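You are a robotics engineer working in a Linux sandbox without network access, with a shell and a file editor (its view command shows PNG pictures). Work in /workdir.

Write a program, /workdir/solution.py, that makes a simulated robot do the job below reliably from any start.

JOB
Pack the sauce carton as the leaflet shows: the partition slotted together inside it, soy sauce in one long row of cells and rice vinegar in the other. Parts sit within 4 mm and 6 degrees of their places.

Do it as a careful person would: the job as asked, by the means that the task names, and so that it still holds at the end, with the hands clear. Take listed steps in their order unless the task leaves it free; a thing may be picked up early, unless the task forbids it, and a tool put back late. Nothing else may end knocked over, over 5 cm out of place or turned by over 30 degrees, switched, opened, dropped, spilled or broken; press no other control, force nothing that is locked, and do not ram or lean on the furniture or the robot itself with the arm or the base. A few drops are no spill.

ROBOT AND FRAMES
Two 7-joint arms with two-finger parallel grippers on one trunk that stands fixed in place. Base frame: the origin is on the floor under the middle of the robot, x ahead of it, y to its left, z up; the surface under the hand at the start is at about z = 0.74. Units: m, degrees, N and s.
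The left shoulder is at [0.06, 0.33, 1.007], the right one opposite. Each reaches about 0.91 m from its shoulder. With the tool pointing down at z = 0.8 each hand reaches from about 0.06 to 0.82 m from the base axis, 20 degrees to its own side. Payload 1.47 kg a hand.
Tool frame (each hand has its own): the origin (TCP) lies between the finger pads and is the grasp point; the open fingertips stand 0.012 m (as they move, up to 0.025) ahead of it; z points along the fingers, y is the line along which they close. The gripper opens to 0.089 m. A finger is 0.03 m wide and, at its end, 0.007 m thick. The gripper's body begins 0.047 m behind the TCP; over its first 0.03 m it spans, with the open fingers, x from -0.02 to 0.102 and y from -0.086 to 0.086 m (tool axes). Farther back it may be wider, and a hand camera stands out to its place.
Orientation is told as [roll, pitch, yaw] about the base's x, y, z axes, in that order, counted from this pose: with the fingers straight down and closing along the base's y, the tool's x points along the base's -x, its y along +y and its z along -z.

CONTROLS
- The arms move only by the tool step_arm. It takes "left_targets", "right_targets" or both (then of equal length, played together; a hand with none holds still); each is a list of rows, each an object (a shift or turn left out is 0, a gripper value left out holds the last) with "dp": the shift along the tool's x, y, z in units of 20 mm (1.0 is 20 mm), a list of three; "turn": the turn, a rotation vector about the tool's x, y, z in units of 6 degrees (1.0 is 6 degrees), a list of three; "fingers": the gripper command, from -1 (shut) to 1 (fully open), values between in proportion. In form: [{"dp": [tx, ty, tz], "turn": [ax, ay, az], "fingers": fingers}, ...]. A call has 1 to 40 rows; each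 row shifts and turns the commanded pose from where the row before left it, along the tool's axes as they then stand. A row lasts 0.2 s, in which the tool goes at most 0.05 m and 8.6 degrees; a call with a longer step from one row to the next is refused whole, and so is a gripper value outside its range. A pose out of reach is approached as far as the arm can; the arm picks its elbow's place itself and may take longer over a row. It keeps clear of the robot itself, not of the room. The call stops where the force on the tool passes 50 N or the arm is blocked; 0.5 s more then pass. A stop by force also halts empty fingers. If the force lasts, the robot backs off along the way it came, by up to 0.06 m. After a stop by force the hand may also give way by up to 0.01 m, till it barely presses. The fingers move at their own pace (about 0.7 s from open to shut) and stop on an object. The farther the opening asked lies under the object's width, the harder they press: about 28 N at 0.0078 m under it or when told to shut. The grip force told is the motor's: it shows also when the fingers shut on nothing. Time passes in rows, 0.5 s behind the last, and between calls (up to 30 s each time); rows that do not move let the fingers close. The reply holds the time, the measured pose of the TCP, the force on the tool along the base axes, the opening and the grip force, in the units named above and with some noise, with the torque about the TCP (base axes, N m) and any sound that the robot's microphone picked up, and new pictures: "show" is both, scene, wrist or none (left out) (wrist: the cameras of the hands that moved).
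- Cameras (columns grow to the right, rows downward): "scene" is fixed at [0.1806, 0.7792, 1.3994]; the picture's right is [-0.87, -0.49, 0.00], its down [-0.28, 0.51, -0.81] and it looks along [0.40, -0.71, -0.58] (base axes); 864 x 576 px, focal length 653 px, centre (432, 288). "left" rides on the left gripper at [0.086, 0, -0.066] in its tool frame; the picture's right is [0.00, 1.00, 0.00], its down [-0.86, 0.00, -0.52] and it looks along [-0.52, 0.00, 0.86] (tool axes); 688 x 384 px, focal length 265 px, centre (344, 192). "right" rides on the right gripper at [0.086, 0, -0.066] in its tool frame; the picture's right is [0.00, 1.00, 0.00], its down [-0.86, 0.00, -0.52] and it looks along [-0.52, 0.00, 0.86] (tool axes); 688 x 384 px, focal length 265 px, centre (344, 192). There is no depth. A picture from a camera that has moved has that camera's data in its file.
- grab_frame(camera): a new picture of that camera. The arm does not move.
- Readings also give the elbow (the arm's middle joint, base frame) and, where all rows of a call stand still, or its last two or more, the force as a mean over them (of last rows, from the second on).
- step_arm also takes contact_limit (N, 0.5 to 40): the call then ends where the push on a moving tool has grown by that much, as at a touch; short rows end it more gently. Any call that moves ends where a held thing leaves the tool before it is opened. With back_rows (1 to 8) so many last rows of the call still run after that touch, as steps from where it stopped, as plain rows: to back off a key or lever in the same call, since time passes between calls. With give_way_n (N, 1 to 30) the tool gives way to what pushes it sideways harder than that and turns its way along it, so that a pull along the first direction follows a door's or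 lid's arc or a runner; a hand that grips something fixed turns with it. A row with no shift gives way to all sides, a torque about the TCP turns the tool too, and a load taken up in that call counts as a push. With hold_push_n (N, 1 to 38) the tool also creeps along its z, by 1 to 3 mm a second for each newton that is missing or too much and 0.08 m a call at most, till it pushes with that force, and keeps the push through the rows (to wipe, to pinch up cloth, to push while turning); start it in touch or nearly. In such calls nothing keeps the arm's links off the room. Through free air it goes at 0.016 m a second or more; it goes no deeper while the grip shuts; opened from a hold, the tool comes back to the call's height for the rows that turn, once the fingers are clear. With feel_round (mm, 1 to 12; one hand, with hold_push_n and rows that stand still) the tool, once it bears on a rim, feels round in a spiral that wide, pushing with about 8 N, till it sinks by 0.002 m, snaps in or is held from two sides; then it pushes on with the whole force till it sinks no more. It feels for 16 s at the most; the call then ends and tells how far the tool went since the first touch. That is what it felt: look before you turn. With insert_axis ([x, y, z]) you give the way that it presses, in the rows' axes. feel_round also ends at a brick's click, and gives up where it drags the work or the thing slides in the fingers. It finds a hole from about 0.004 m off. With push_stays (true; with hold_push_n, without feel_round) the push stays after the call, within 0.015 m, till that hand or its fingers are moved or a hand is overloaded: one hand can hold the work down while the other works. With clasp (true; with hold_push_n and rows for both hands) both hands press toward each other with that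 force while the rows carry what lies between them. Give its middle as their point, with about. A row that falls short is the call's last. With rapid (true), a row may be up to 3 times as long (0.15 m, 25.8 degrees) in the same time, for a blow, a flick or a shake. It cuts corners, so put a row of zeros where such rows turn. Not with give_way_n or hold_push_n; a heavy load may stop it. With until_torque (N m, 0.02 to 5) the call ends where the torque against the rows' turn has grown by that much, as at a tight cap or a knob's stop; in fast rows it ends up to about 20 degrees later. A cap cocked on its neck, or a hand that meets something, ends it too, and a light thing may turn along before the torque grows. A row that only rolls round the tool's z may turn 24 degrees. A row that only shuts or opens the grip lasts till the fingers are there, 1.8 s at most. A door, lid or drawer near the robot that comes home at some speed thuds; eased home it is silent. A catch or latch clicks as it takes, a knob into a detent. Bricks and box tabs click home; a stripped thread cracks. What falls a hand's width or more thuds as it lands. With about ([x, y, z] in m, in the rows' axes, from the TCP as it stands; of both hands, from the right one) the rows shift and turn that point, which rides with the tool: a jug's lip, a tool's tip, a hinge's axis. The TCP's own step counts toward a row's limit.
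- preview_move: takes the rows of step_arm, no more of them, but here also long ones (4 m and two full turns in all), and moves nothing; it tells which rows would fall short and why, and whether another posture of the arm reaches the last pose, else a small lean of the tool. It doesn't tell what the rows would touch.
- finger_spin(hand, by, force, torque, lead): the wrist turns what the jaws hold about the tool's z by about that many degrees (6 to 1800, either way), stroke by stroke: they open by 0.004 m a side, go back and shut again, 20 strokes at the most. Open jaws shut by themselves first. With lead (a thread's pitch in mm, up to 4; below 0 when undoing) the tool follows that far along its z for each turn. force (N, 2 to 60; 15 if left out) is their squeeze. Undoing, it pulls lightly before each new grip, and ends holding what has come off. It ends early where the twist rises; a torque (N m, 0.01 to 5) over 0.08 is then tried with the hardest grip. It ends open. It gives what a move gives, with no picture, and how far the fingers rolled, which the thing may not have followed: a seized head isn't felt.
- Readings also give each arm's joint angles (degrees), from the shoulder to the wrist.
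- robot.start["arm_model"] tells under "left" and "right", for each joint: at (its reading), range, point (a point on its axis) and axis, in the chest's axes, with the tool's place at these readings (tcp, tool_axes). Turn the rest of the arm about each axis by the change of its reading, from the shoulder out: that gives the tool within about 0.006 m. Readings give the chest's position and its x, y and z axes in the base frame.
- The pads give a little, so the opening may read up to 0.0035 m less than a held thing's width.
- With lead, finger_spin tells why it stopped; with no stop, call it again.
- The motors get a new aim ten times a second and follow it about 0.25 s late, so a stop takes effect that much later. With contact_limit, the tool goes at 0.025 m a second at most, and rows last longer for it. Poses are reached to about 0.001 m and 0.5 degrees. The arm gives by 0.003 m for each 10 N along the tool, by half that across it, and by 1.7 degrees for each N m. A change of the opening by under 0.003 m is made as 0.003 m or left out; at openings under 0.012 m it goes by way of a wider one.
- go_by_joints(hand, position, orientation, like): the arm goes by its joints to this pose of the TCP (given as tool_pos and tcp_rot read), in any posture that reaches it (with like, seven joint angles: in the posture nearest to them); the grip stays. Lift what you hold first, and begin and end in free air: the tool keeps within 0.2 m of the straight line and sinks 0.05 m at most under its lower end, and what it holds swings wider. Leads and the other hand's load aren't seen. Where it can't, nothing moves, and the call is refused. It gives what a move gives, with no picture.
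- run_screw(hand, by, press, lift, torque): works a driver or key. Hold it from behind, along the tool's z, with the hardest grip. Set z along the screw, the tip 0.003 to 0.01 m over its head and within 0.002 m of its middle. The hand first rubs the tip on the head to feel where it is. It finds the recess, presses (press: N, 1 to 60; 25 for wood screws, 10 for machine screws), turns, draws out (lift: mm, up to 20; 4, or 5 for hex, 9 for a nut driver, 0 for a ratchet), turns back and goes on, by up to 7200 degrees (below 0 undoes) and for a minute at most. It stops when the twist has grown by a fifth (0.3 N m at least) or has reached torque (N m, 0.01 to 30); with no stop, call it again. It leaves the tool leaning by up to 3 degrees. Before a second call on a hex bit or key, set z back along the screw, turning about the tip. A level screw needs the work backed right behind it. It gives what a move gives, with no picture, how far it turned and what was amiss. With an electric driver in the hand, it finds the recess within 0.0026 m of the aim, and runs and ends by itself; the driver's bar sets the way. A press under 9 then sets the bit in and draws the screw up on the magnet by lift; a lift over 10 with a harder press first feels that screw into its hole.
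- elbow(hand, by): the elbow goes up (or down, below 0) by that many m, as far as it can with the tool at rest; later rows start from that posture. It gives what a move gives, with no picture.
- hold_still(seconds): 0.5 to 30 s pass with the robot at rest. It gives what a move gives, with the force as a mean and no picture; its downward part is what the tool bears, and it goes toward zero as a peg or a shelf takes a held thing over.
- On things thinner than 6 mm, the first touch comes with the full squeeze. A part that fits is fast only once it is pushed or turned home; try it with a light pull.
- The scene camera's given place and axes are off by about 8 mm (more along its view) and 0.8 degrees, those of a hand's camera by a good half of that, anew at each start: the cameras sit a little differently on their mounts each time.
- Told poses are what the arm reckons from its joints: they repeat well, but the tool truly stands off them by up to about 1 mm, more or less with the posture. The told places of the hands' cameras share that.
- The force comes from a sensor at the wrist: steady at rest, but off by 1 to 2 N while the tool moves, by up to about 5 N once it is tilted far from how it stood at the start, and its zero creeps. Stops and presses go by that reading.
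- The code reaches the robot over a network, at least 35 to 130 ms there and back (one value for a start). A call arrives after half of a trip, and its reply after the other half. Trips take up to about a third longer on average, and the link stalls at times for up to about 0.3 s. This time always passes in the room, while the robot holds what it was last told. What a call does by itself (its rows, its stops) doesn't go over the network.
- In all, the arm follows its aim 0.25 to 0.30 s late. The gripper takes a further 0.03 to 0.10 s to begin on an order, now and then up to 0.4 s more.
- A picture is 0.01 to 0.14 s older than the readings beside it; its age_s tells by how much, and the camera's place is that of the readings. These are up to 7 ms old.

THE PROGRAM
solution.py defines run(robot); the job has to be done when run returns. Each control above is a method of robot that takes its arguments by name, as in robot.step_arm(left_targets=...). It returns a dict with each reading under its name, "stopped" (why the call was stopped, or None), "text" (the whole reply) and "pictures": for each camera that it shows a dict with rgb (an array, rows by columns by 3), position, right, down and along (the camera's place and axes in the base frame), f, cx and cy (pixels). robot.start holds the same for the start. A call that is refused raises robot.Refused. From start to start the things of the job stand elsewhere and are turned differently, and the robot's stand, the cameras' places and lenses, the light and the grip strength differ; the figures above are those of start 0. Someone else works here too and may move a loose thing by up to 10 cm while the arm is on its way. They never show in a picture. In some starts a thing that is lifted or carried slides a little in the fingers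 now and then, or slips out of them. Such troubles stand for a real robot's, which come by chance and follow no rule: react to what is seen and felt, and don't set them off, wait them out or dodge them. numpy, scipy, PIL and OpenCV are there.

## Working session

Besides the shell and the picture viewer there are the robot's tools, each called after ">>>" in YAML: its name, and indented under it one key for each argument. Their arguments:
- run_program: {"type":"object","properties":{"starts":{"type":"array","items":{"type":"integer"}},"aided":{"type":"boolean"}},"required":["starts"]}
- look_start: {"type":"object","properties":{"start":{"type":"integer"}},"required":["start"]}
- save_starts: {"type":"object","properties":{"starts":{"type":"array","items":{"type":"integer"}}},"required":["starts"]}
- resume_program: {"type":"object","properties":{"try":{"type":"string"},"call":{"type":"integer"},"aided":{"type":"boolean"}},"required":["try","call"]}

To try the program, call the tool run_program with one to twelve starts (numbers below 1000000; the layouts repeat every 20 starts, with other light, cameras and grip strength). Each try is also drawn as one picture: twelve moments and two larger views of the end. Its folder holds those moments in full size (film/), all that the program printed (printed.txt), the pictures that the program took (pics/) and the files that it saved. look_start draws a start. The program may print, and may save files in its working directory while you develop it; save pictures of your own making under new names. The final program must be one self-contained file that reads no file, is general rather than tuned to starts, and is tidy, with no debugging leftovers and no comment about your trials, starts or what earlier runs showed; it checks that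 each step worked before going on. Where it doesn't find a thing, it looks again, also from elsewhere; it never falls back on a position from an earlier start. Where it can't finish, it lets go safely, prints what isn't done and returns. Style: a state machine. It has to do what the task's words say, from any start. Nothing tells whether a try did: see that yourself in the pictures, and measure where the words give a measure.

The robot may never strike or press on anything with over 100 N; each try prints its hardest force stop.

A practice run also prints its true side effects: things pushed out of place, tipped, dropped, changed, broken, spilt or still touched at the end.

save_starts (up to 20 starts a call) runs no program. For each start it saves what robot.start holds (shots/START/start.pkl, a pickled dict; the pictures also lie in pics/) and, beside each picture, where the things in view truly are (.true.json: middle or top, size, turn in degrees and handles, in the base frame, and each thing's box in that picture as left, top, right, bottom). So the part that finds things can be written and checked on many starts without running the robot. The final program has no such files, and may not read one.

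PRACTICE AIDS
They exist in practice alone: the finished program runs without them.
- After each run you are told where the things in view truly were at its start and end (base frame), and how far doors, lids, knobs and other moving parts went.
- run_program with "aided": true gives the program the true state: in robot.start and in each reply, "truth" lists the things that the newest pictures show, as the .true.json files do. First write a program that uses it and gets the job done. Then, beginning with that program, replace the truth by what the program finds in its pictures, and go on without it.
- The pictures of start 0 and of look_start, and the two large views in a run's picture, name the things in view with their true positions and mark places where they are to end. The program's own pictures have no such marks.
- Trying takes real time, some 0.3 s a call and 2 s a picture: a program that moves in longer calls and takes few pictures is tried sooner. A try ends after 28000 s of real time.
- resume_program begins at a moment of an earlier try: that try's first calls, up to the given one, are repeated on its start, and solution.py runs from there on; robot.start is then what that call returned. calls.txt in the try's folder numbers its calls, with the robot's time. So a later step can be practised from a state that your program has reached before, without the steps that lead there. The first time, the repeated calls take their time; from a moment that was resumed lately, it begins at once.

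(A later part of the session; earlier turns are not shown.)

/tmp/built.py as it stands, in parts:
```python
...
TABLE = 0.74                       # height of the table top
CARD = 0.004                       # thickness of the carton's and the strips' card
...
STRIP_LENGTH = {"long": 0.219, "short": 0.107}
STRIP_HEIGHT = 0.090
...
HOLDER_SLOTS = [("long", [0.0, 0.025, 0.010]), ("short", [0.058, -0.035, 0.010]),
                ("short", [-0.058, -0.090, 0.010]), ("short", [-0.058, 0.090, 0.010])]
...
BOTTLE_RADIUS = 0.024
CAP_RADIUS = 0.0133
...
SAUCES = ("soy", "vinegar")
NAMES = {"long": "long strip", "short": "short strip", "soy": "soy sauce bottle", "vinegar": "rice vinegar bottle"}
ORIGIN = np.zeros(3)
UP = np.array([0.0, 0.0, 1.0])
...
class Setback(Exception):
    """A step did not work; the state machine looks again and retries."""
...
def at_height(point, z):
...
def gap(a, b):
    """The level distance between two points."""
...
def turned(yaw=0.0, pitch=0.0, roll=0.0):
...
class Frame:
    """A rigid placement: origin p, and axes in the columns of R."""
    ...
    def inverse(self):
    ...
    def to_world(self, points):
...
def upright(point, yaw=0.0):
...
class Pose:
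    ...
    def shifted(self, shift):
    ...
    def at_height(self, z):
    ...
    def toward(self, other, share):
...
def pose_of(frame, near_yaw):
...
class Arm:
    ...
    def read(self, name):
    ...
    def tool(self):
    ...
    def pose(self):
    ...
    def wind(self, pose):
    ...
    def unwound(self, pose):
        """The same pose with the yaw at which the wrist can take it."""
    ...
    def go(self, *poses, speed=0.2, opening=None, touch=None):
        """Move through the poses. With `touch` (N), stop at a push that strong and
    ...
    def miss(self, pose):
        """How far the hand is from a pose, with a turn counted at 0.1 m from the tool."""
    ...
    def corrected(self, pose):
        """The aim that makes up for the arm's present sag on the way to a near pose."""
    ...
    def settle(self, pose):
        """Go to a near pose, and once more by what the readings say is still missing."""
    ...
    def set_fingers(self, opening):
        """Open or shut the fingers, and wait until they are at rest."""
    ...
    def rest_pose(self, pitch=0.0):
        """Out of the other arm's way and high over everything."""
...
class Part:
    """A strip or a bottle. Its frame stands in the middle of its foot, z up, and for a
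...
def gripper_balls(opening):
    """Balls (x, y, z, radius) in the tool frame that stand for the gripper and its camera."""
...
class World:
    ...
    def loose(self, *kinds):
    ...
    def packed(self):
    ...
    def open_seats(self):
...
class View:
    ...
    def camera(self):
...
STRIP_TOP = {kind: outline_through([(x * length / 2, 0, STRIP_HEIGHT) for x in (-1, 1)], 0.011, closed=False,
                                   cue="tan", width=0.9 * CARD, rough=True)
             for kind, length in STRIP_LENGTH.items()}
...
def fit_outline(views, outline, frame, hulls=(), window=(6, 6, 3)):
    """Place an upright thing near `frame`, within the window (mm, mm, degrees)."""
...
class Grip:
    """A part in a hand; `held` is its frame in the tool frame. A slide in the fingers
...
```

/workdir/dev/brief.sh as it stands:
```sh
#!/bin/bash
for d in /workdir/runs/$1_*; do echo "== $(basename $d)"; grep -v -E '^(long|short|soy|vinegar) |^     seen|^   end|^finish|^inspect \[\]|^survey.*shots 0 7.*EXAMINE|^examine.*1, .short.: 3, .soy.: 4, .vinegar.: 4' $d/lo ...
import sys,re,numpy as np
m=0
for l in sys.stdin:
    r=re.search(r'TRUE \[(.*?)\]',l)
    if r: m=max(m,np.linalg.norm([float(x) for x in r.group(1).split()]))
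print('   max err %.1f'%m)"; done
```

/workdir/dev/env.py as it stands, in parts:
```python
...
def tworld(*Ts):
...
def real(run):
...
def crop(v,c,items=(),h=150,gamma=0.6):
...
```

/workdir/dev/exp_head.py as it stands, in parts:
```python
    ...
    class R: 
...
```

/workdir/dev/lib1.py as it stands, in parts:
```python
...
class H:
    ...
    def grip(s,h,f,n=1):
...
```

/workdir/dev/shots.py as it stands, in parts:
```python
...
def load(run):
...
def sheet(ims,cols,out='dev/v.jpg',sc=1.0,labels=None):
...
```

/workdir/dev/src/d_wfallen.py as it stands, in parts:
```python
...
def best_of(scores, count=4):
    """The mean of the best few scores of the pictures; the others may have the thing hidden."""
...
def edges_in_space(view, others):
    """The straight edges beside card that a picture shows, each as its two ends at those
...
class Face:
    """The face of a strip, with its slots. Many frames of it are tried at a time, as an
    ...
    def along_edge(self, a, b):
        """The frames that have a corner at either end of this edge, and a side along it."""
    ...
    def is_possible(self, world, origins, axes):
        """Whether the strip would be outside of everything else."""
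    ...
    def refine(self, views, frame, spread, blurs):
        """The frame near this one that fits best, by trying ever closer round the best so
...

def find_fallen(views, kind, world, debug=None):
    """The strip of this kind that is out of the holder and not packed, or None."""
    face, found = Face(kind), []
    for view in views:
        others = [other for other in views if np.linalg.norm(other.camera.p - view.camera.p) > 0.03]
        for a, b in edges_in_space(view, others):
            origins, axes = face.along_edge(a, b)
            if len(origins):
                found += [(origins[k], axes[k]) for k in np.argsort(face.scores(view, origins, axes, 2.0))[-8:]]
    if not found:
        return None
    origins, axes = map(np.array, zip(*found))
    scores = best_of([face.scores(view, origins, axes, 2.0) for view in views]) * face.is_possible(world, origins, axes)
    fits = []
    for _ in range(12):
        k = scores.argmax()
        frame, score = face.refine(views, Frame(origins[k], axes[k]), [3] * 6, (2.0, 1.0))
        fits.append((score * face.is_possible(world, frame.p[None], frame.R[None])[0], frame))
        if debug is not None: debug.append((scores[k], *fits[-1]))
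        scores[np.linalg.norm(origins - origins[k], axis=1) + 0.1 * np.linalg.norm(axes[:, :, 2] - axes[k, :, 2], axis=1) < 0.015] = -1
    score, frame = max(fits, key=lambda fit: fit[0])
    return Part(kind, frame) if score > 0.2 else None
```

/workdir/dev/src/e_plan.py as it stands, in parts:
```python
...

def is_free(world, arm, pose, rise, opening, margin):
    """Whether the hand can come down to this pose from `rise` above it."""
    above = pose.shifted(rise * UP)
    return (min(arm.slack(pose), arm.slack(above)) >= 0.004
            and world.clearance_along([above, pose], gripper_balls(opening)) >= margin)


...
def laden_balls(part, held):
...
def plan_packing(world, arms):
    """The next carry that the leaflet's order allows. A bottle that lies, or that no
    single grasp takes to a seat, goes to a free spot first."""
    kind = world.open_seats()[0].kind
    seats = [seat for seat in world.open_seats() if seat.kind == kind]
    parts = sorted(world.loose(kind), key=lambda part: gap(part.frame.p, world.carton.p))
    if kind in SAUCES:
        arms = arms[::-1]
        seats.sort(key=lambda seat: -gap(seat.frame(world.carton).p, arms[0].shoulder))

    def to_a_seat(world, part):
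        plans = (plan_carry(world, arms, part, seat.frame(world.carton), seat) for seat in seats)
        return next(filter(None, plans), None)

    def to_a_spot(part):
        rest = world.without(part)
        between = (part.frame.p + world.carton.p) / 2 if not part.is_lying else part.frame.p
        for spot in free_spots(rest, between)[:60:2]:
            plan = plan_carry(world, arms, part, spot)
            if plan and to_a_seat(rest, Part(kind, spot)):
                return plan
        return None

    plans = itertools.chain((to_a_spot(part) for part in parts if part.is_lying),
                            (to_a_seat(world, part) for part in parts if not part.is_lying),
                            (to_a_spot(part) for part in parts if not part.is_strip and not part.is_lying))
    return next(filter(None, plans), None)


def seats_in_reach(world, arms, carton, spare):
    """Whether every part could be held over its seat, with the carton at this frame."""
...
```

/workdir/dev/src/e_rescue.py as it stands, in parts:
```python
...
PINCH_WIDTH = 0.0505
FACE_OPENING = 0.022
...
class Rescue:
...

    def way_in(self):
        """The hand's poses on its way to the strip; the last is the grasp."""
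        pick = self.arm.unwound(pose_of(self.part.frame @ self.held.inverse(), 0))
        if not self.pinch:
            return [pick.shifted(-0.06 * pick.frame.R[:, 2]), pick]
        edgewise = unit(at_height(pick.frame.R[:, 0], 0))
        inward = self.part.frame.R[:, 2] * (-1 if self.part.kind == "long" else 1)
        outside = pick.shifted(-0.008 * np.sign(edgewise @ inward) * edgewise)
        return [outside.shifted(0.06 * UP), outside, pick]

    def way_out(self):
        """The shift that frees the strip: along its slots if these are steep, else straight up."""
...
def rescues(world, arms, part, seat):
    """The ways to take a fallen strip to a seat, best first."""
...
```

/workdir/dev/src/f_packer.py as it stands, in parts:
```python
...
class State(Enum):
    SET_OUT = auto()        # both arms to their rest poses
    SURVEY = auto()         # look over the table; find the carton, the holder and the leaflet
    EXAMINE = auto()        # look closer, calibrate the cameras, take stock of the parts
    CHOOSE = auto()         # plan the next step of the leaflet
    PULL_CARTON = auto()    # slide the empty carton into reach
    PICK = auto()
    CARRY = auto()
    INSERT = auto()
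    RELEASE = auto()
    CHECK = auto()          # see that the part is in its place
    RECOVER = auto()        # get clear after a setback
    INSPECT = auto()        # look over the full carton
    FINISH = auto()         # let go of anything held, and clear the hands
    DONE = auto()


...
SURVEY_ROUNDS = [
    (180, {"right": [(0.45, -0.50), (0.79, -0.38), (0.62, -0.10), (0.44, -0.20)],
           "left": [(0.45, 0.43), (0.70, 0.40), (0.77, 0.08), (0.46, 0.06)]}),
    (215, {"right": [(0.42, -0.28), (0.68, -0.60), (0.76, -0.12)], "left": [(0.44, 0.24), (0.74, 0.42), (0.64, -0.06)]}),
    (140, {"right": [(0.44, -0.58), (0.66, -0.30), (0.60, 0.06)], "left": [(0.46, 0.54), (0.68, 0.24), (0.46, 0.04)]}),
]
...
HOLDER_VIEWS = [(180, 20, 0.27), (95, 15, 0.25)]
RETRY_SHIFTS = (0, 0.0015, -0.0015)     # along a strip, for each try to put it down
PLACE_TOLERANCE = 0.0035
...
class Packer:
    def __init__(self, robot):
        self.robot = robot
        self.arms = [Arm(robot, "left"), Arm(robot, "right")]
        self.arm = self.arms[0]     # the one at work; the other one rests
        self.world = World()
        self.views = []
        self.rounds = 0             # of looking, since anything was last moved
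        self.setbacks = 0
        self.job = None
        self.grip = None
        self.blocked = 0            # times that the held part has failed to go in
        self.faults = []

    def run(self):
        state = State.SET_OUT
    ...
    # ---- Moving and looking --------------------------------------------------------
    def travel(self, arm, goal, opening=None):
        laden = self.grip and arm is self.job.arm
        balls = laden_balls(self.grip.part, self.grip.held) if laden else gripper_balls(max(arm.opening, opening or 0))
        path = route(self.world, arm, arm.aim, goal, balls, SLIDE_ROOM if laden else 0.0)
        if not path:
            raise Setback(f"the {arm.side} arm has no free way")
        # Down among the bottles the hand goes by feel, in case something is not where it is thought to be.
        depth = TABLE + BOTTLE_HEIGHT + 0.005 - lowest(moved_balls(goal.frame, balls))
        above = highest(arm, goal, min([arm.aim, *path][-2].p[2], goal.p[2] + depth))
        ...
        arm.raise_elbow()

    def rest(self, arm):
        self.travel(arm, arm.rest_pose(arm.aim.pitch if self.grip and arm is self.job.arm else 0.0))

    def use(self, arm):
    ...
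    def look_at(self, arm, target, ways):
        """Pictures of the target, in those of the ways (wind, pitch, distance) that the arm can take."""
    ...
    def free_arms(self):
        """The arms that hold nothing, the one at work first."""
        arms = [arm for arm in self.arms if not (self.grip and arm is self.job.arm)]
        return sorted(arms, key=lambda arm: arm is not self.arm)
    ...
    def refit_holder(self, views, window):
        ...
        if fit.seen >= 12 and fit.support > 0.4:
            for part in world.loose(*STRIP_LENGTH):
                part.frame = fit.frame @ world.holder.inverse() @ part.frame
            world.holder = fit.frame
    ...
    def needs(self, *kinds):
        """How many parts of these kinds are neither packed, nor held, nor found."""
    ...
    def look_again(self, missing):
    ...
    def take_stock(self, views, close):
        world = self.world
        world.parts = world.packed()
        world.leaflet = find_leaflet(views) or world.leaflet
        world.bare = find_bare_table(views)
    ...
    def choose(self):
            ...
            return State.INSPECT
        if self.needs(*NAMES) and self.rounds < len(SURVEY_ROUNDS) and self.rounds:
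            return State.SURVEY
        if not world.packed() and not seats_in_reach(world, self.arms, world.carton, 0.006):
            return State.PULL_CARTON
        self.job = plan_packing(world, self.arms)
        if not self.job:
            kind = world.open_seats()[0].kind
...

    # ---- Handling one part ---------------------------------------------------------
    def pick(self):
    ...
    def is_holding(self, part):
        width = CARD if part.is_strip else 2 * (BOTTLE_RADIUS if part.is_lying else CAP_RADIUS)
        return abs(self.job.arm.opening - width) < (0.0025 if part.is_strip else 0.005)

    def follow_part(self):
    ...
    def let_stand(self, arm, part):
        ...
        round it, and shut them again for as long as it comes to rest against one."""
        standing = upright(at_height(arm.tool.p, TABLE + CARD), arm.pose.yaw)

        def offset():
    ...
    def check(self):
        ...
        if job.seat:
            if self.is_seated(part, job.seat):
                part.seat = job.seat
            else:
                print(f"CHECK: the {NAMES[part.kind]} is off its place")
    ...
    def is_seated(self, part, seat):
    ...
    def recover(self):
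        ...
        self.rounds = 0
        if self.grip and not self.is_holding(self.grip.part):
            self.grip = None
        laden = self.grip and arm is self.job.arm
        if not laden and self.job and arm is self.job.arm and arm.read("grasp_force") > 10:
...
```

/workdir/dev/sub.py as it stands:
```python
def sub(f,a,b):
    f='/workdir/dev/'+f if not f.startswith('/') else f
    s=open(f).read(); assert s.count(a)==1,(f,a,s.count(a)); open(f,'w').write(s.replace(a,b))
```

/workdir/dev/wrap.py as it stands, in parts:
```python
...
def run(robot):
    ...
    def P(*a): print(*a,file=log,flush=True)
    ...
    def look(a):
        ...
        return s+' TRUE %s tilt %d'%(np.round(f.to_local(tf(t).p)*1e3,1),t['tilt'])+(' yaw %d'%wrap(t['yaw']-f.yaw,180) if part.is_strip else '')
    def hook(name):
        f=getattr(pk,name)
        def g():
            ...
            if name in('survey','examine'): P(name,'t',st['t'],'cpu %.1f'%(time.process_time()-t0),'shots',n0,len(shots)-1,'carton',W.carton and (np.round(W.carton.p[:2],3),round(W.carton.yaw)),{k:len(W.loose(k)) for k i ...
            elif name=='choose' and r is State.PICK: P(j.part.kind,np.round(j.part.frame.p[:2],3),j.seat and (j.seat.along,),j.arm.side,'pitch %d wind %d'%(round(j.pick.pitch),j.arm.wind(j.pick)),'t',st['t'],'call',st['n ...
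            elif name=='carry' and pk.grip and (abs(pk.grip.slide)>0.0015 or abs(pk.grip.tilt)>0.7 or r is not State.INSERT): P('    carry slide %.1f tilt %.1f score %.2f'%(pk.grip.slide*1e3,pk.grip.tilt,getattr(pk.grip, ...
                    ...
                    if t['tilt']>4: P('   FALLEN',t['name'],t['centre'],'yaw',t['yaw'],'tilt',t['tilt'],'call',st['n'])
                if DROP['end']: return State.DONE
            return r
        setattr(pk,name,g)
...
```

```bash
cd /workdir && python3 - <<'E'
exec(open('/workdir/dev/sub.py').read())
f='src/f_packer.py'
sub(f,'''    PICK = auto()
''','''    SEEK = auto()           # look for a strip that has fallen
    GATHER = auto()         # take it up
    HAND_OVER = auto()      # pass it to the other hand, which takes it by its top edge
    PICK = auto()
''')
sub(f,'''RETRY_SHIFTS =''','''RING = (60, 120, 180, 240, 300)         # winds for looking at something from all sides
RETRY_SHIFTS =''')
sub(f,'''        self.grip = None
        self.blocked = 0 ''','''        self.grip = None
        self.rescue = None
        self.rescues_tried = 0      # since a part was last packed
        self.lost_at = None         # where a part last left the hand
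        self.blocked = 0 ''')
sub(f,'''            for part in world.loose(*STRIP_LENGTH):
                part.frame = fit.frame''','''            for part in world.loose(*STRIP_LENGTH):
                part.frame = part.frame if part.fallen else fit.frame''')
sub(f,'''        world.parts = world.packed()
''','''        world.parts = world.packed() if len(world.packed()) > 1 else []     # by itself, the long strip may have tipped
''')
sub(f,'''        if self.needs(*NAMES) and self.rounds < len(SURVEY_ROUNDS) and self.rounds:
            return State.SURVEY
        if not world.packed() and not seats_in_reach(world, self.arms, world.carton, 0.006):
            return State.PULL_CARTON
        self.job = plan_packing(world, self.arms)
''','''        if self.needs(*STRIP_LENGTH):
            return State.SEEK
        if self.needs(*SAUCES) and 0 < self.rounds < len(SURVEY_ROUNDS):
            return State.SURVEY
        if not world.packed() and not seats_in_reach(world, self.arms, world.carton, 0.006):
            return State.PULL_CARTON
        seat = world.open_seats()[0]
        ways = [way for part in world.loose(seat.kind) if part.fallen
                for way in itertools.islice(rescues(world, self.arms, part, seat), self.rescues_tried // 2 + 1)]
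        if ways:
            self.rescue = ways[-1]
            return State.GATHER
        self.job = plan_packing(world, self.arms)
''')
sub(f,'''    # ---- Handling one part ---''','''    # ---- A fallen strip ------------------------------------------------------------
    def seek(self):
        """Look from all sides where the strip was lost, in later rounds round the carton
        and the holder, and then closer at whatever looks like it."""
        world = self.world
        face = Face(next(kind for kind in STRIP_LENGTH if self.needs(kind)))
        places = [world.holder.p if self.lost_at is None else self.lost_at, world.carton.p, world.holder.p]
        place = at_height(places[max(self.rounds - 1, 0)], TABLE + 0.05)
        arm = min(self.arms, key=lambda arm: gap(arm.shoulder, place) - 0.1 * arm.sign)
        views = self.views[-8:] + self.look_at(arm, place, [(wind, -10, 0.32) for wind in RING])
        for frame in find_fallen(views, face, world):
            pitch = 15 if abs(frame.R[2, 1]) > 0.6 else -10
            close = self.look_at(arm, frame.to_world(STRIP_HEIGHT / 2 * UP), [(wind, pitch, 0.23) for wind in RING])
            frame, score = face.refine(close or views, frame, [2] * 6, (2.0, 1.0, 0.6))
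            self.note(frame, score)
            if score > 0.4 and face.is_possible(world, frame.p[None], frame.R[None])[0]:
                world.parts.append(Part(face.kind, frame, fallen=True))
                return State.CHOOSE
        return self.look_again(f"a {NAMES[face.kind]} was not found")

    def gather(self):
        rescue = self.rescue
        arm, part = rescue.arm, rescue.part
        self.use(arm)
        self.rounds, self.job, self.lost_at = 0, None, part.frame.p
        self.rescues_tried += 1
        self.travel(arm, rescue.way_in()[0], rescue.opening)
        if rescue.pinch:
            self.pinch()
        else:
            self.reach_in(arm, rescue.way_in()[-1])
        if not rescue.is_held():
            raise Setback(f"the fingers missed the fallen {NAMES[part.kind]}")
        self.world.parts.remove(part)
        if not rescue.meeting:
            self.take_on(rescue.carry)
        if arm.go(arm.aim.shifted(rescue.way_out()), touch=8):
            raise Setback(f"the fallen {NAMES[part.kind]} is caught")
        return State.HAND_OVER if rescue.meeting else State.CARRY

    def reach_in(self, arm, pose):
        """Go along the fingers to a grasp of a strip's faces, and shut them."""
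        arm.settle(pose.shifted(-0.04 * pose.frame.R[:, 2]))
        if arm.go(arm.corrected(pose), touch=4) and arm.miss(pose) > 0.008:
            raise Setback("the hand met something on its way to the strip")
        arm.set_fingers(0.0)

    def pinch(self):
        """Come down beside the strip as far as what it lies on, slide one finger into the slot, and shut."""
        rescue, arm, part = self.rescue, self.rescue.arm, self.rescue.part
        frame, score = Face(part.kind).refine([arm.look()], part.frame, [2, 0.3, 2, 0.3, 2, 0.3], (2.0, 1.0))
        self.note(frame, score)
        part.frame = frame if score > 0.3 else part.frame
        _, outside, pick = rescue.way_in()
        arm.settle(outside.shifted(0.015 * UP))
        touched = arm.go(arm.corrected(outside.shifted(-0.002 * UP)), touch=3)
        rise = (arm.tool.p[2] - pick.p[2] + 0.001 * touched) * UP
        if rise[2] > 0.006:
            raise Setback("the hand met something on its way down beside the strip")
        arm.settle(outside.shifted(rise))
        arm.go(arm.corrected(outside.toward(pick, 1.2).shifted(rise)), speed=0.02)
        arm.set_fingers(0.0)

    def hand_over(self):
        rescue, carry = self.rescue, self.rescue.carry
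        giver, taker = rescue.arm, carry.arm
        self.travel(giver, giver.unwound(pose_of(rescue.meeting @ rescue.held.inverse(), 0)))
        view, strip = giver.look(), giver.tool @ rescue.held
        if not rescue.is_held():
            raise Setback(f"the {NAMES[carry.part.kind]} has slipped out")
        if rescue.pinch:
            frame, score = Face(carry.part.kind).refine([view], strip, [2, 2, 2, 3, 2, 1], (4.0, 2.0, 1.0))
            self.note(frame, score)
            strip = frame if score > 0.3 else strip
        grasp = taker.unwound(pose_of(strip @ carry.held.inverse(), 0))
        taker.go(grasp.shifted(-0.12 * grasp.frame.R[:, 2]), grasp.shifted(-0.06 * grasp.frame.R[:, 2]), opening=0.030)
        self.reach_in(taker, grasp)
        if not is_holding(taker, CARD):
            raise Setback(f"the {taker.side} hand missed the {NAMES[carry.part.kind]}")
        giver.set_fingers(giver.opening + 0.004 if rescue.pinch else FACE_OPENING)
        back = giver.aim.shifted(-0.012 * giver.tool.R[:, 2])
        giver.go(back, speed=0.03)
        giver.go(back.shifted(-0.07 * giver.tool.R[:, 2]))
        self.take_on(carry)
        self.rest(giver)
        return State.CARRY

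    def take_on(self, carry):
        self.job, self.arm, self.rescue = carry, carry.arm, None
        self.grip, self.blocked = Grip(carry.part, carry.held, carry.arm.look()), 0

    def give_up_rescue(self):
        """Put a strip that is in the fingers back where it lay, and let go of it."""
        rescue, self.rescue = self.rescue, None
        arm, taker = rescue.arm, rescue.carry.arm
        if rescue.meeting and gap(taker.tool.p, rescue.meeting.p) < 0.25:
            if is_holding(taker, CARD) and not rescue.is_held():
                return self.take_on(rescue.carry)
            taker.set_fingers(0.030)
            taker.go(taker.aim.shifted(-0.08 * taker.tool.R[:, 2]), taker.rest_pose())
        if not rescue.is_held():
            self.lost_at = arm.tool.p
        elif arm.miss(rescue.way_in()[-1]) > 0.01:
            self.travel(arm, rescue.way_in()[-1].shifted(rescue.way_out()))
            arm.go(rescue.way_in()[-1], touch=3)
        arm.set_fingers(rescue.opening)

    def note(self, frame, score):
        pass

    # ---- Handling one part ---''')
sub(f,'''        width = CARD if part.is_strip else 2 * (BOTTLE_RADIUS if part.is_lying else CAP_RADIUS)
        return abs(self.job.arm.opening - width) < (0.0025 if part.is_strip else 0.005)
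''','''        return is_holding(self.job.arm, CARD if part.is_strip else 2 * (BOTTLE_RADIUS if part.is_lying else CAP_RADIUS))
''')
sub(f,'''        if self.grip and not self.is_holding(self.grip.part):
            self.grip = None
''','''        if self.rescue:
            self.give_up_rescue()
            arm = self.arm
        if self.grip and not self.is_holding(self.grip.part):
            self.grip, self.lost_at = None, self.job.arm.tool.p
''')
sub(f,'''        standing = upright(at_height(arm.tool.p, TABLE + CARD), arm.pose.yaw)
''','''        standing = upright(at_height((arm.tool @ self.grip.held).p, TABLE + CARD), arm.pose.yaw)
''')
sub(f,'''            if self.is_seated(part, job.seat):
                part.seat = job.seat
''','''            if self.is_seated(part, job.seat):
                part.seat, self.rescues_tried = job.seat, 0
''')
sub(f,'''        laden = self.grip and arm is self.job.arm
        balls = laden_balls(self.grip.part, self.grip.held) if laden else gripper_balls(max(arm.opening, opening or 0))
''','''        laden = self.load(arm)
        balls = laden_balls(laden.part, laden.held) if laden else gripper_balls(max(arm.opening, opening or 0))
''')
sub(f,'''    def travel(self''','''    def load(self, arm):
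        """The grip or the rescue whose part this arm holds, if any."""
        if self.grip and arm is self.job.arm:
            return self.grip
        return self.rescue if self.rescue and arm is self.rescue.arm and self.rescue.is_held() else None

    def travel(self''')
sub(f,'''arm.aim.pitch if self.grip and arm is self.job.arm else 0.0''','''arm.aim.pitch if self.load(arm) else 0.0''')
sub(f,'''if not (self.grip and arm is self.job.arm)]''','''if not self.load(arm)]''')
sub(f,'''        laden = self.grip and arm is self.job.arm
        if not laden and self.job''','''        if not self.load(arm) and self.job''')
sub('src/e_plan.py','''    parts = sorted(world.loose(kind), key=''','''    parts = sorted((part for part in world.loose(kind) if not part.fallen), key=''')
sub('src/e_plan.py','''def is_free(''','''def is_holding(arm, width):
    """Whether the fingers have shut on something of about this width."""
    return arm.read("grasp_force") > 10 and abs(arm.opening - width) < min(0.005, 0.6 * width)


def is_free(''')
sub('src/e_rescue.py','''    def way_in(self)''','''    def is_held(self):
        return is_holding(self.arm, PINCH_WIDTH if self.pinch else CARD)

    def way_in(self)''')
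s=open('/workdir/dev/src/d_wfallen.py').read()
a=s.index('def find_fallen')
s=s[:a]+'''def find_fallen(views, face, world):
    """The few frames, best first, at which the pictures may show a strip that is not in the world."""
    found = []
    for view in views:
        others = [other for other in views if np.linalg.norm(other.camera.p - view.camera.p) > 0.03]
        for a, b in edges_in_space(view, others):
            origins, axes = face.along_edge(a, b)
            if len(origins):
                found += [(origins[k], axes[k]) for k in np.argsort(face.scores(view, origins, axes, 2.0))[-8:]]
    if not found:
        return []
    origins, axes = map(np.array, zip(*found))
    scores = best_of([face.scores(view, origins, axes, 2.0) for view in views]) * face.is_possible(world, origins, axes)
    fits = []
    for _ in range(16):
        k = scores.argmax()
        frame, score = face.refine(views, Frame(origins[k], axes[k]), [3] * 6, (2.0, 1.0))
        if score > 0.25 and face.is_possible(world, frame.p[None], frame.R[None])[0]:
            fits.append((score, frame))
        scores[np.linalg.norm(origins - origins[k], axis=1) + 0.1 * np.linalg.norm(axes[:, :, 2] - axes[k, :, 2], axis=1) < 0.015] = -1
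    frames = [frame for _, frame in sorted(fits, key=lambda fit: -fit[0])]
    return [frame for k, frame in enumerate(frames) if all(np.linalg.norm(frame.p - other.p) > 0.02 for other in frames[:k])][:3]


'''
open('/workdir/dev/src/d_wfallen.py','w').write(s)
w='wrap.py'
sub(w,"    def hook(name):",'''    def note(frame,score):
        c=frame.to_world(0.045*UP); T=[t for s_ in shots[-3:] for t in s_['truth'] if 'partition' in t['name']]
        t=min(T,key=lambda t:np.linalg.norm(t['centre']-c)) if T else None
        P('      fit %.2f lean %d'%(score,frame.lean),np.round(c,3),t and ('err',np.round((c-t['centre'])*1e3,1),t['tilt']),'shot',len(shots)-1)
    pk.note=note
    def hook(name):''')
sub(w,"            elif name=='choose' and r is State.PICK:",'''            elif name=='choose' and r is State.GATHER:
                q=pk.rescue; p=q.way_in()[-1]; P('  rescue',q.part.kind,q.arm.side,'pinch' if q.pinch else 'corner' if q.meeting else 'top','wind %d p %d r %d'%(q.arm.wind(p),p.pitch,p.roll),'cpu %.1f'%(time.process_time()-t0),'call',st['n'])
            elif name in('seek','gather','hand_over'): P('  '+name,'->',r.name,'cpu %.1f'%(time.process_time()-t0),'shots',n0,len(shots)-1,'call',st['n'],[a.opening for a in pk.arms])
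            elif name=='choose' and r is State.PICK:''')
sub(w,"                if DROP['end']: return State.DONE\n","                if DROP['end'] is True: return State.DONE\n            if name=='check' and DROP['end'] not in(True,False) and not drops and len(W.packed())>=DROP['end']: return State.DONE\n")
E
cat > /tmp/cfg.py <<'E'
DROP=dict(which=[range(0,4)],end=4)
E
dev/build.sh x /tmp/cfg.py
```

```text
2225 solution.py
```

>>> run_program:
  starts: [128,125,132]
  aided: true

```text
start 128: the program ran to its end; ended at 418 s after 233 calls; force stops 0; side effects: none; picture: runs/029_start128/film.png
truly, at the start (base frame, m): open sauce carton middle [0.542, -0.072, 0.773], turned -77.0 degrees; long partition strip middle [0.591, 0.228, 0.795], turned -100.0 degrees; short partition strip middle [0.522, 0.182, 0.795], turned -100.0 degrees; short partition strip middle [0.665, 0.274, 0.795], turned -100.0 degrees; short partition strip middle [0.488, 0.305, 0.795], turned -100.0 degrees; soy sauce bottle middle [0.723, -0.102, 0.815], turned -109.0 degrees; soy sauce bottle middle [0.466, -0.517, 0.815], turned 161.0 degrees; soy sauce bottle middle [0.554, -0.478, 0.815], turned 138.0 degrees; soy sauce bottle middle [0.768, -0.187, 0.815], turned -7.0 degrees; rice vinegar bottle middle [0.655, -0.241, 0.815], turned -175.0 degrees; rice vinegar bottle middle [0.545, -0.316, 0.815], turned -59.0 degrees; rice vinegar bottle middle [0.646, -0.495, 0.815], turned 158.0 degrees; rice vinegar bottle middle [0.717, -0.362, 0.815], turned 17.0 degrees; strip holder middle [0.567, 0.233, 0.753], turned -100.0 degrees
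truly, at the end (base frame, m): open sauce carton middle [0.542, -0.071, 0.773], turned -77.0 degrees; long partition strip middle [0.543, -0.072, 0.789], turned 103.0 degrees; short partition strip middle [0.542, -0.071, 0.789], turned 13.0 degrees; short partition strip middle [0.555, -0.126, 0.789], turned -167.0 degrees; short partition strip middle [0.53, -0.018, 0.789], turned -167.0 degrees; soy sauce bottle middle [0.723, -0.102, 0.815], turned -109.0 degrees; soy sauce bottle middle [0.466, -0.517, 0.815], turned 161.0 degrees; soy sauce bottle middle [0.554, -0.478, 0.815], turned 138.0 degrees; soy sauce bottle middle [0.768, -0.187, 0.815], turned -7.0 degrees; rice vinegar bottle middle [0.655, -0.241, 0.815], turned -175.0 degrees; rice vinegar bottle middle [0.545, -0.316, 0.815], turned -59.0 degrees; rice vinegar bottle middle [0.646, -0.495, 0.815], turned 158.0 degrees; rice vinegar bottle middle [0.717, -0.362, 0.815], turned 17.0 degrees; strip holder middle [0.567, 0.233, 0.753], turned -100.0 degrees; leaflet middle [0.942, -0.017, 0.873], turned -89.0 degrees
CARRY: the left arm did not get to its pose: dropped on purpose

start 125: the program ran to its end; ended at 551 s after 254 calls; force stops 0; side effects: none; picture: runs/029_start125/film.png
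truly, at the start (base frame, m): open sauce carton middle [0.656, 0.025, 0.773], turned -11.0 degrees; long partition strip middle [0.645, 0.254, 0.795], turned -87.0 degrees; short partition strip middle [0.588, 0.193, 0.795], turned -87.0 degrees; short partition strip middle [0.707, 0.315, 0.795], turned -87.0 degrees; short partition strip middle [0.527, 0.306, 0.795], turned -87.0 degrees; soy sauce bottle middle [0.675, -0.556, 0.815], turned 150.0 degrees; soy sauce bottle middle [0.491, -0.511, 0.815], turned 140.0 degrees; soy sauce bottle middle [0.89, -0.286, 0.815], turned 138.0 degrees; soy sauce bottle middle [0.471, 0.013, 0.815], turned 143.0 degrees; rice vinegar bottle middle [0.729, -0.323, 0.815], turned 137.0 degrees; rice vinegar bottle middle [0.538, -0.333, 0.815], turned -112.0 degrees; rice vinegar bottle middle [0.655, -0.13, 0.815], turned 27.0 degrees; rice vinegar bottle middle [0.637, -0.306, 0.815], turned -48.0 degrees; strip holder middle [0.62, 0.252, 0.753], turned -87.0 degrees
truly, at the end (base frame, m): open sauce carton middle [0.63, 0.03, 0.773], turned -10.0 degrees; long partition strip middle [0.626, 0.003, 0.779], turned -10.0 degrees; short partition strip middle [0.667, 0.095, 0.801], turned -85.0 degrees; short partition strip middle [0.707, 0.315, 0.795], turned -87.0 degrees; short partition strip middle [0.527, 0.306, 0.795], turned -87.0 degrees; soy sauce bottle middle [0.675, -0.556, 0.815], turned 150.0 degrees; soy sauce bottle middle [0.491, -0.511, 0.815], turned 140.0 degrees; soy sauce bottle middle [0.89, -0.286, 0.815], turned 138.0 degrees; soy sauce bottle middle [0.471, 0.013, 0.815], turned 143.0 degrees; rice vinegar bottle middle [0.729, -0.323, 0.815], turned 137.0 degrees; rice vinegar bottle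 middle [0.538, -0.333, 0.815], turned -112.0 degrees; rice vinegar bottle middle [0.655, -0.13, 0.815], turned 27.0 degrees; rice vinegar bottle middle [0.637, -0.306, 0.815], turned -48.0 degrees
CARRY: the left arm did not get to its pose: dropped on purpose
Not done: the next long strip is out of reach; 1 x long strip not packed; 3 x short strip not packed; 4 x soy sauce bottle not packed; 4 x rice vinegar bottle not packed

start 132: the program ran to its end; ended at 818 s after 416 calls; force stops 0; side effects: none; picture: runs/029_start132/film.png
truly, at the start (base frame, m): open sauce carton middle [0.57, -0.098, 0.773], turned -94.0 degrees; long partition strip middle [0.642, 0.208, 0.795], turned -95.0 degrees; short partition strip middle [0.577, 0.155, 0.795], turned -95.0 degrees; short partition strip middle [0.711, 0.26, 0.795], turned -95.0 degrees; short partition strip middle [0.532, 0.276, 0.795], turned -95.0 degrees; soy sauce bottle middle [0.576, -0.305, 0.815], turned 51.0 degrees; soy sauce bottle middle [0.686, -0.51, 0.815], turned -37.0 degrees; soy sauce bottle middle [0.735, -0.335, 0.815], turned -155.0 degrees; soy sauce bottle middle [0.442, 0.01, 0.815], turned 157.0 degrees; rice vinegar bottle middle [0.693, -0.106, 0.815], turned 54.0 degrees; rice vinegar bottle middle [0.483, -0.485, 0.815], turned -18.0 degrees; rice vinegar bottle middle [0.454, -0.172, 0.815], turned -19.0 degrees; rice vinegar bottle middle [0.581, -0.506, 0.815], turned 38.0 degrees; strip holder middle [0.617, 0.21, 0.753], turned -95.0 degrees
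truly, at the end (base frame, m): open sauce carton middle [0.569, -0.095, 0.773], turned -94.0 degrees; long partition strip middle [0.569, -0.095, 0.789], turned -94.0 degrees; short partition strip middle [0.569, -0.095, 0.789], turned -4.0 degrees; short partition strip middle [0.573, -0.039, 0.789], turned 176.0 degrees; short partition strip middle [0.565, -0.152, 0.789], turned 176.0 degrees; soy sauce bottle middle [0.576, -0.305, 0.815], turned 51.0 degrees; soy sauce bottle middle [0.686, -0.51, 0.815], turned -37.0 degrees; soy sauce bottle middle [0.735, -0.335, 0.815], turned -155.0 degrees; soy sauce bottle middle [0.442, 0.01, 0.815], turned 157.0 degrees; rice vinegar bottle middle [0.693, -0.106, 0.815], turned 54.0 degrees; rice vinegar bottle middle [0.483, -0.485, 0.815], turned -18.0 degrees; rice vinegar bottle middle [0.454, -0.172, 0.815], turned -19.0 degrees; rice vinegar bottle middle [0.581, -0.506, 0.815], turned 38.0 degrees; strip holder middle [0.617, 0.21, 0.753], turned -95.0 degrees; leaflet middle [0.892, -0.191, 0.873], turned -93.0 degrees
CARRY: the left arm did not get to its pose: dropped on purpose
PICK: the short strip is not where it was
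PICK: the short strip is not where it was
GATHER: the left arm did not get to its pose: out of reach
RECOVER: the left arm did not get to its pose: out of reach
```

```bash
cd /workdir && dev/brief.sh 029
```

```text
== 029_start125
choose -> PULL_CARTON t 84.4 []
pull_carton -> SURVEY t 105.2 []
survey t 138.9 cpu 3.8 shots 17 23 carton (array([0.633, 0.03 ]), -10) {'long': 1, 'short': 3, 'soy': 4, 'vinegar': 4} packed 0 lying 0 leaflet True -> EXAMINE
    carry slide 3.8 tilt 0.0 score 0.96 INSERT shot 32
   DROP short row 6 [0.63  0.031 0.972] call 117
  !! carry t=232.5 call 117 shot 39: Setback('the left arm did not get to its pose: dropped on purpose') [0.63  0.031 0.972]
recover -> SURVEY t 236.5 []
survey t 267.9 cpu 4.1 shots 40 46 carton (array([0.629, 0.029]), -11) {'long': 0, 'short': 2, 'soy': 4, 'vinegar': 4} packed 1 lying 0 leaflet True -> EXAMINE
examine t 301.4 cpu 0.3 shots 47 51 carton (array([0.629, 0.029]), -11) {'long': 0, 'short': 2, 'soy': 4, 'vinegar': 4} packed 1 lying 0 leaflet True -> SURVEY
   FALLEN long partition strip [0.626, 0.003, 0.779] yaw -10.0 tilt 42 call 149
   FALLEN short partition strip [0.667, 0.095, 0.801] yaw -85.0 tilt 97 call 149
survey t 335.9 cpu 4.9 shots 52 57 carton (array([0.629, 0.029]), -11) {'long': 0, 'short': 2, 'soy': 4, 'vinegar': 4} packed 1 lying 0 leaflet True -> EXAMINE
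examine t 371.1 cpu 0.3 shots 58 62 carton (array([0.629, 0.029]), -11) {'long': 0, 'short': 2, 'soy': 4, 'vinegar': 4} packed 1 lying 0 leaflet True -> SURVEY
survey t 400.2 cpu 5.0 shots 63 68 carton (array([0.629, 0.029]), -11) {'long': 0, 'short': 2, 'soy': 4, 'vinegar': 4} packed 1 lying 0 leaflet True -> EXAMINE
examine t 433.6 cpu 6.3 shots 69 73 carton (array([0.63, 0.03]), -10) {'long': 0, 'short': 2, 'soy': 4, 'vinegar': 4} packed 0 lying 0 leaflet True -> CHOOSE
choose -> SEEK t 433.6 []
      fit 0.57 lean 42 [0.625 0.002 0.779] ('err', array([-0.8, -1.1,  0.2]), 42) shot 83
  seek -> CHOOSE cpu 12.8 shots 74 83 call 229 [0.0884, 0.0888]
choose -> SEEK t 490.7 []
      fit 0.79 lean 97 [0.667 0.094 0.802] ('err', array([-0.1, -0.6,  1. ]), 97) shot 93
  seek -> CHOOSE cpu 8.1 shots 84 93 call 250 [0.0884, 0.0888]
choose -> FINISH t 540.4 ['the next long strip is out of reach']
peak MB 744
   max err 1.0
== 029_start128
    stand looks 4
       ['heard: thud']
   DROP short row 4 [0.506 0.162 0.973] call 139
  !! carry t=241.8 call 139 shot 37: Setback('the left arm did not get to its pose: dropped on purpose') [0.506 0.162 0.973]
recover -> SURVEY t 245.8 []
survey t 278.7 cpu 4.4 shots 38 45 carton (array([ 0.541, -0.07 ]), -77) {'long': 0, 'short': 0, 'soy': 4, 'vinegar': 4} packed 3 lying 0 leaflet True -> EXAMINE
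examine t 309.8 cpu 4.7 shots 46 50 carton (array([ 0.541, -0.071]), -77) {'long': 0, 'short': 0, 'soy': 4, 'vinegar': 4} packed 3 lying 0 leaflet True -> CHOOSE
   FALLEN short partition strip [0.538, 0.231, 0.768] yaw -111.0 tilt 90 call 174
choose -> SEEK t 309.8 []
      fit 0.62 lean 90 [0.538 0.231 0.768] ('err', array([-0.1, -0.4, -0.4]), 90) shot 60
  seek -> CHOOSE cpu 7.4 shots 51 60 call 194 [0.0889, 0.0889]
  rescue short left pinch wind 186 p 0 r 0 cpu 0.3 call 194
      fit 0.56 lean 90 [0.537 0.231 0.767] ('err', array([-0.5,  0. , -0.6]), 90) shot 61
  gather -> HAND_OVER cpu 0.1 shots 61 61 call 205 [0.0507, 0.0889]
      fit 0.49 lean 45 [ 0.434 -0.014  1.026] ('err', array([-0. , -0.7,  0.2]), 45) shot 62
  hand_over -> CARRY cpu 0.1 shots 62 63 call 217 [0.055, 0.0039]
peak MB 613
   max err 1.9
== 029_start132
       ['heard: thud']
   DROP short row 10 [0.596 0.01  0.971] call 130
  !! carry t=222.6 call 130 shot 36: Setback('the left arm did not get to its pose: dropped on purpose') [0.596 0.01  0.971]
recover -> SURVEY t 226.7 []
survey t 261.4 cpu 4.1 shots 37 44 carton (array([ 0.57 , -0.095]), -94) {'long': 0, 'short': 0, 'soy': 4, 'vinegar': 4} packed 3 lying 0 leaflet True -> EXAMINE
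examine t 293.9 cpu 4.5 shots 45 49 carton (array([ 0.569, -0.095]), -94) {'long': 0, 'short': 0, 'soy': 4, 'vinegar': 4} packed 3 lying 0 leaflet True -> CHOOSE
   FALLEN short partition strip [0.641, 0.04, 0.776] yaw 169.0 tilt 38 call 165
choose -> SEEK t 293.9 []
      fit 0.61 lean 38 [0.641 0.039 0.777] ('err', array([ 0.1, -1.1,  1.2]), 38) shot 59
  seek -> CHOOSE cpu 7.0 shots 50 59 call 186 [0.0889, 0.0889]
choose -> SURVEY t 341.2 []
survey t 374.4 cpu 4.6 shots 60 65 carton (array([ 0.569, -0.096]), -94) {'long': 0, 'short': 1, 'soy': 4, 'vinegar': 4} packed 3 lying 1 leaflet True -> EXAMINE
examine t 406.6 cpu 5.3 shots 66 70 carton (array([ 0.57 , -0.095]), -94) {'long': 0, 'short': 1, 'soy': 4, 'vinegar': 4} packed 3 lying 0 leaflet True -> CHOOSE
  !! pick t=415.3 call 217 shot 71: Setback('the short strip is not where it was') [0.522 0.159 0.902]
recover -> SURVEY t 419.5 []
survey t 451.3 cpu 4.2 shots 72 79 carton (array([ 0.569, -0.096]), -94) {'long': 0, 'short': 1, 'soy': 4, 'vinegar': 4} packed 3 lying 0 leaflet True -> EXAMINE
examine t 482.8 cpu 4.0 shots 80 84 carton (array([ 0.569, -0.095]), -94) {'long': 0, 'short': 1, 'soy': 4, 'vinegar': 4} packed 3 lying 0 leaflet True -> CHOOSE
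  !! pick t=490.1 call 253 shot 85: Setback('the short strip is not where it was') [0.521 0.16  0.902]
recover -> SURVEY t 494.2 []
survey t 532.0 cpu 4.2 shots 86 93 carton (array([ 0.57 , -0.095]), -94) {'long': 0, 'short': 1, 'soy': 4, 'vinegar': 4} packed 3 lying 0 leaflet True -> EXAMINE
examine t 563.9 cpu 4.6 shots 94 98 carton (array([ 0.569, -0.095]), -94) {'long': 0, 'short': 0, 'soy': 4, 'vinegar': 4} packed 3 lying 0 leaflet True -> CHOOSE
choose -> SEEK t 563.9 []
      fit 0.31 lean 32 [0.641 0.038 0.78 ] ('err', array([-0.1, -1.9,  3.5]), 38) shot 108
      fit 0.42 lean 87 [0.592 0.292 0.77 ] ('err', array([-49. , 251.8,  -6.3]), 38) shot 113
  seek -> CHOOSE cpu 7.2 shots 99 113 call 319 [0.0889, 0.0889]
  rescue short left pinch wind 96 p 2 r 1 cpu 0.3 call 319
      fit 0.40 lean 87 [0.592 0.291 0.769] ('err', array([-49.5, 251.3,  -7. ]), 38) shot 114
  !! gather t=647.4 call 329 shot 114: Setback('the left arm did not get to its pose: out of reach') [0.562 0.348 0.788]
  !! recover t=654.6 call 333 shot 114: Setback('the left arm did not get to its pose: out of reach') [0.562 0.343 0.999]
recover -> SURVEY t 657.7 []
survey t 695.0 cpu 5.0 shots 115 122 carton (array([ 0.569, -0.095]), -94) {'long': 0, 'short': 1, 'soy': 4, 'vinegar': 4} packed 3 lying 1 leaflet True -> EXAMINE
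examine t 729.9 cpu 5.5 shots 123 127 carton (array([ 0.569, -0.095]), -94) {'long': 0, 'short': 0, 'soy': 4, 'vinegar': 4} packed 3 lying 0 leaflet True -> CHOOSE
choose -> SEEK t 729.9 []
      fit 0.47 lean 34 [0.64  0.035 0.782] ('err', array([-0.8, -4.7,  6.2]), 38) shot 137
  seek -> CHOOSE cpu 8.3 shots 128 137 call 392 [0.0889, 0.0889]
  rescue short left top wind 189 p 13 r -35 cpu 0.3 call 392
  gather -> CARRY cpu 0.1 shots 138 138 call 400 [0.004, 0.0889]
peak MB 628
   max err 1.6
```

```bash
cd /workdir && cat > /tmp/t7.py <<'E'
exec(open('dev/env.py').read())
S,V=real('runs/029_start132'); face=Face('short'); c=np.array([0.641,0.04,0.776]); ims=[]
best=[]
for R in [turned(169+y,0,r*38) for y in (0,180) for r in (1,-1)]:
    best.append(face.refine(V[55:60],Frame(c-0.045*R[:,2],R),[1,1,1,5,5,5],(2.0,1.0,0.6))[::-1])
s,f=max(best,key=lambda b:b[0]); print(s)
for a,b in((50,55),(55,60),(99,104),(104,109),(133,138)):
    print(a,np.array([face.scores(v,f.p[None],f.R[None],0.6)[0] for v in V[a:b]]).round(2))
for i in list(range(50,60)): ims.append(crop(V[i],c,[(f.to_world(face.points),(255,0,0))],150))
sheet(ims,5)
E
python3 /tmp/t7.py; sed -n 320,334p runs/029_start132/calls.txt | head -3
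```

```text
0.6090008314584519
50 [0.04 0.02 0.28 0.42 0.5 ]
55 [0.62 0.52 0.56 0.59 0.67]
99 [0.05 0.01 0.25 0.43 0.5 ]
104 [0.17 0.05 0.35 0.51 0.5 ]
133 [0.58 0.55 0.54 0.6  0.66]
320 636.0 s step_arm
321 639.1 s step_arm
322 639.9 s step_arm
```

View /workdir/dev/v.jpg

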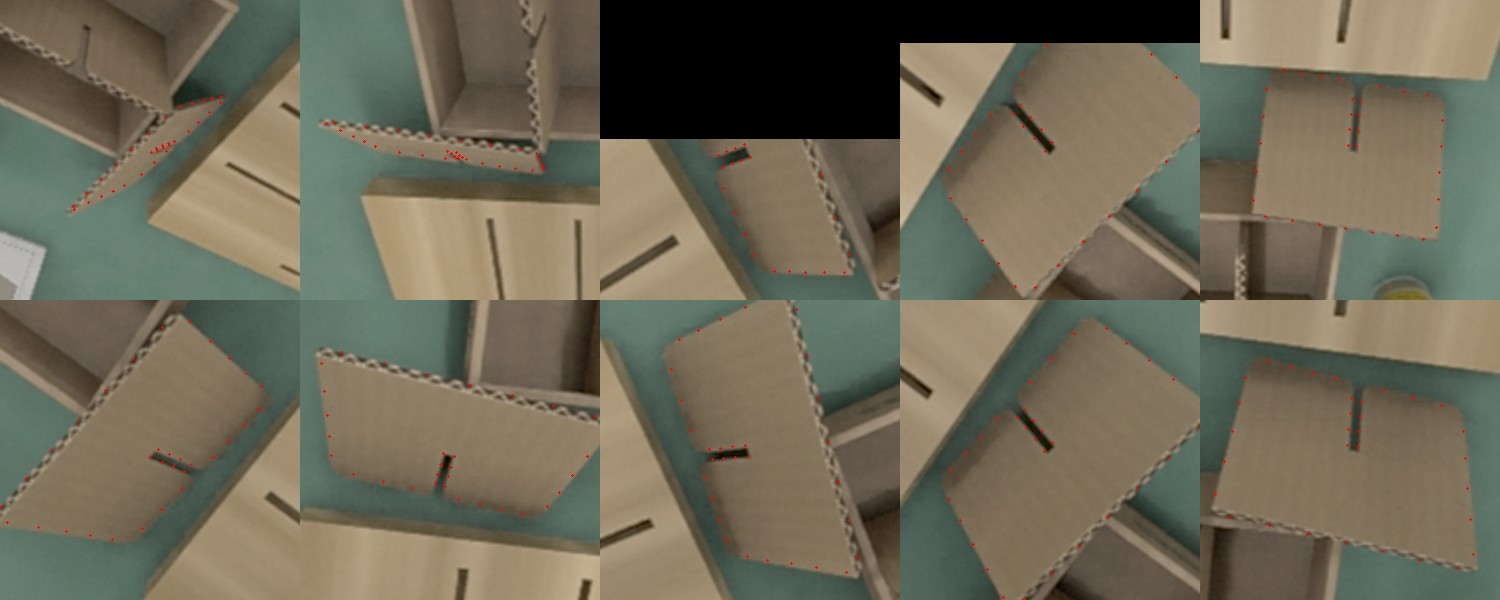

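```bash
cd /workdir && cat > /tmp/t8.py <<'E'
exec(open('dev/env.py').read())
import itertools as it
rows=[]
for run in sorted(glob.glob('runs/02[49]_*')):
    if not os.path.exists(run+'/shots.pkl'): continue
    S,V=real(run)
    for tag,g in it.groupby(range(len(S)),key=lambda i:S[i]['tag']):
        g=list(g)
        if tag!='examine': continue
        T=[t for i in g for t in S[i]['truth']]; W=tworld([t for t in T if t['tilt']<4]); H=W.holder
        if H is None: continue
        for h in (H,H@upright(ORIGIN,180)):
            for kind,slot in HOLDER_SLOTS:
                p=Part(kind,h@upright(slot)); true=any(q.kind==kind and gap(q.frame.p,p.frame.p)<0.006 for q in W.parts)
                fits=[fit_outline([V[i]],STRIP_TOP[kind],p.frame,(),(0,3,3)) for i in g]
                rows.append((true,[f.support if f.seen>=4 else -1 for f in fits],[np.linalg.norm(V[i].camera.p-p.frame.to_world(0.09*UP)) for i in g]))
for true in(True,False):
    R=[r for r in rows if r[0]==true]; print(true,len(R))
    top=np.array([sorted(r[1])[::-1][:3] for r in R]); print(np.percentile(top,[0,1,5,50] if true else [50,95,99,100],axis=0).round(2).T)
    near=np.array([[r[1][k] for k in np.argsort(r[2]) if r[1][k]>=0][:2] for r in R if sum(x>=0 for x in r[1])>1]); print(len(near),np.percentile(near.mean(1),[0,1,5,50] if true else [50,95,99,100]).round(2))
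E
python3 /tmp/t8.py
```

```text
True 102
[[ 0.43  0.48  0.7   1.  ]
 [ 0.41  0.46  0.55  1.  ]
 [-1.   -1.   -1.    0.47]]
102 [0.42 0.47 0.67 1.  ]
False 234
[[0.03 0.57 0.83 0.99]
 [0.   0.28 0.5  0.82]
 [0.   0.1  0.37 0.5 ]]
234 [0.   0.18 0.39 0.52]
```

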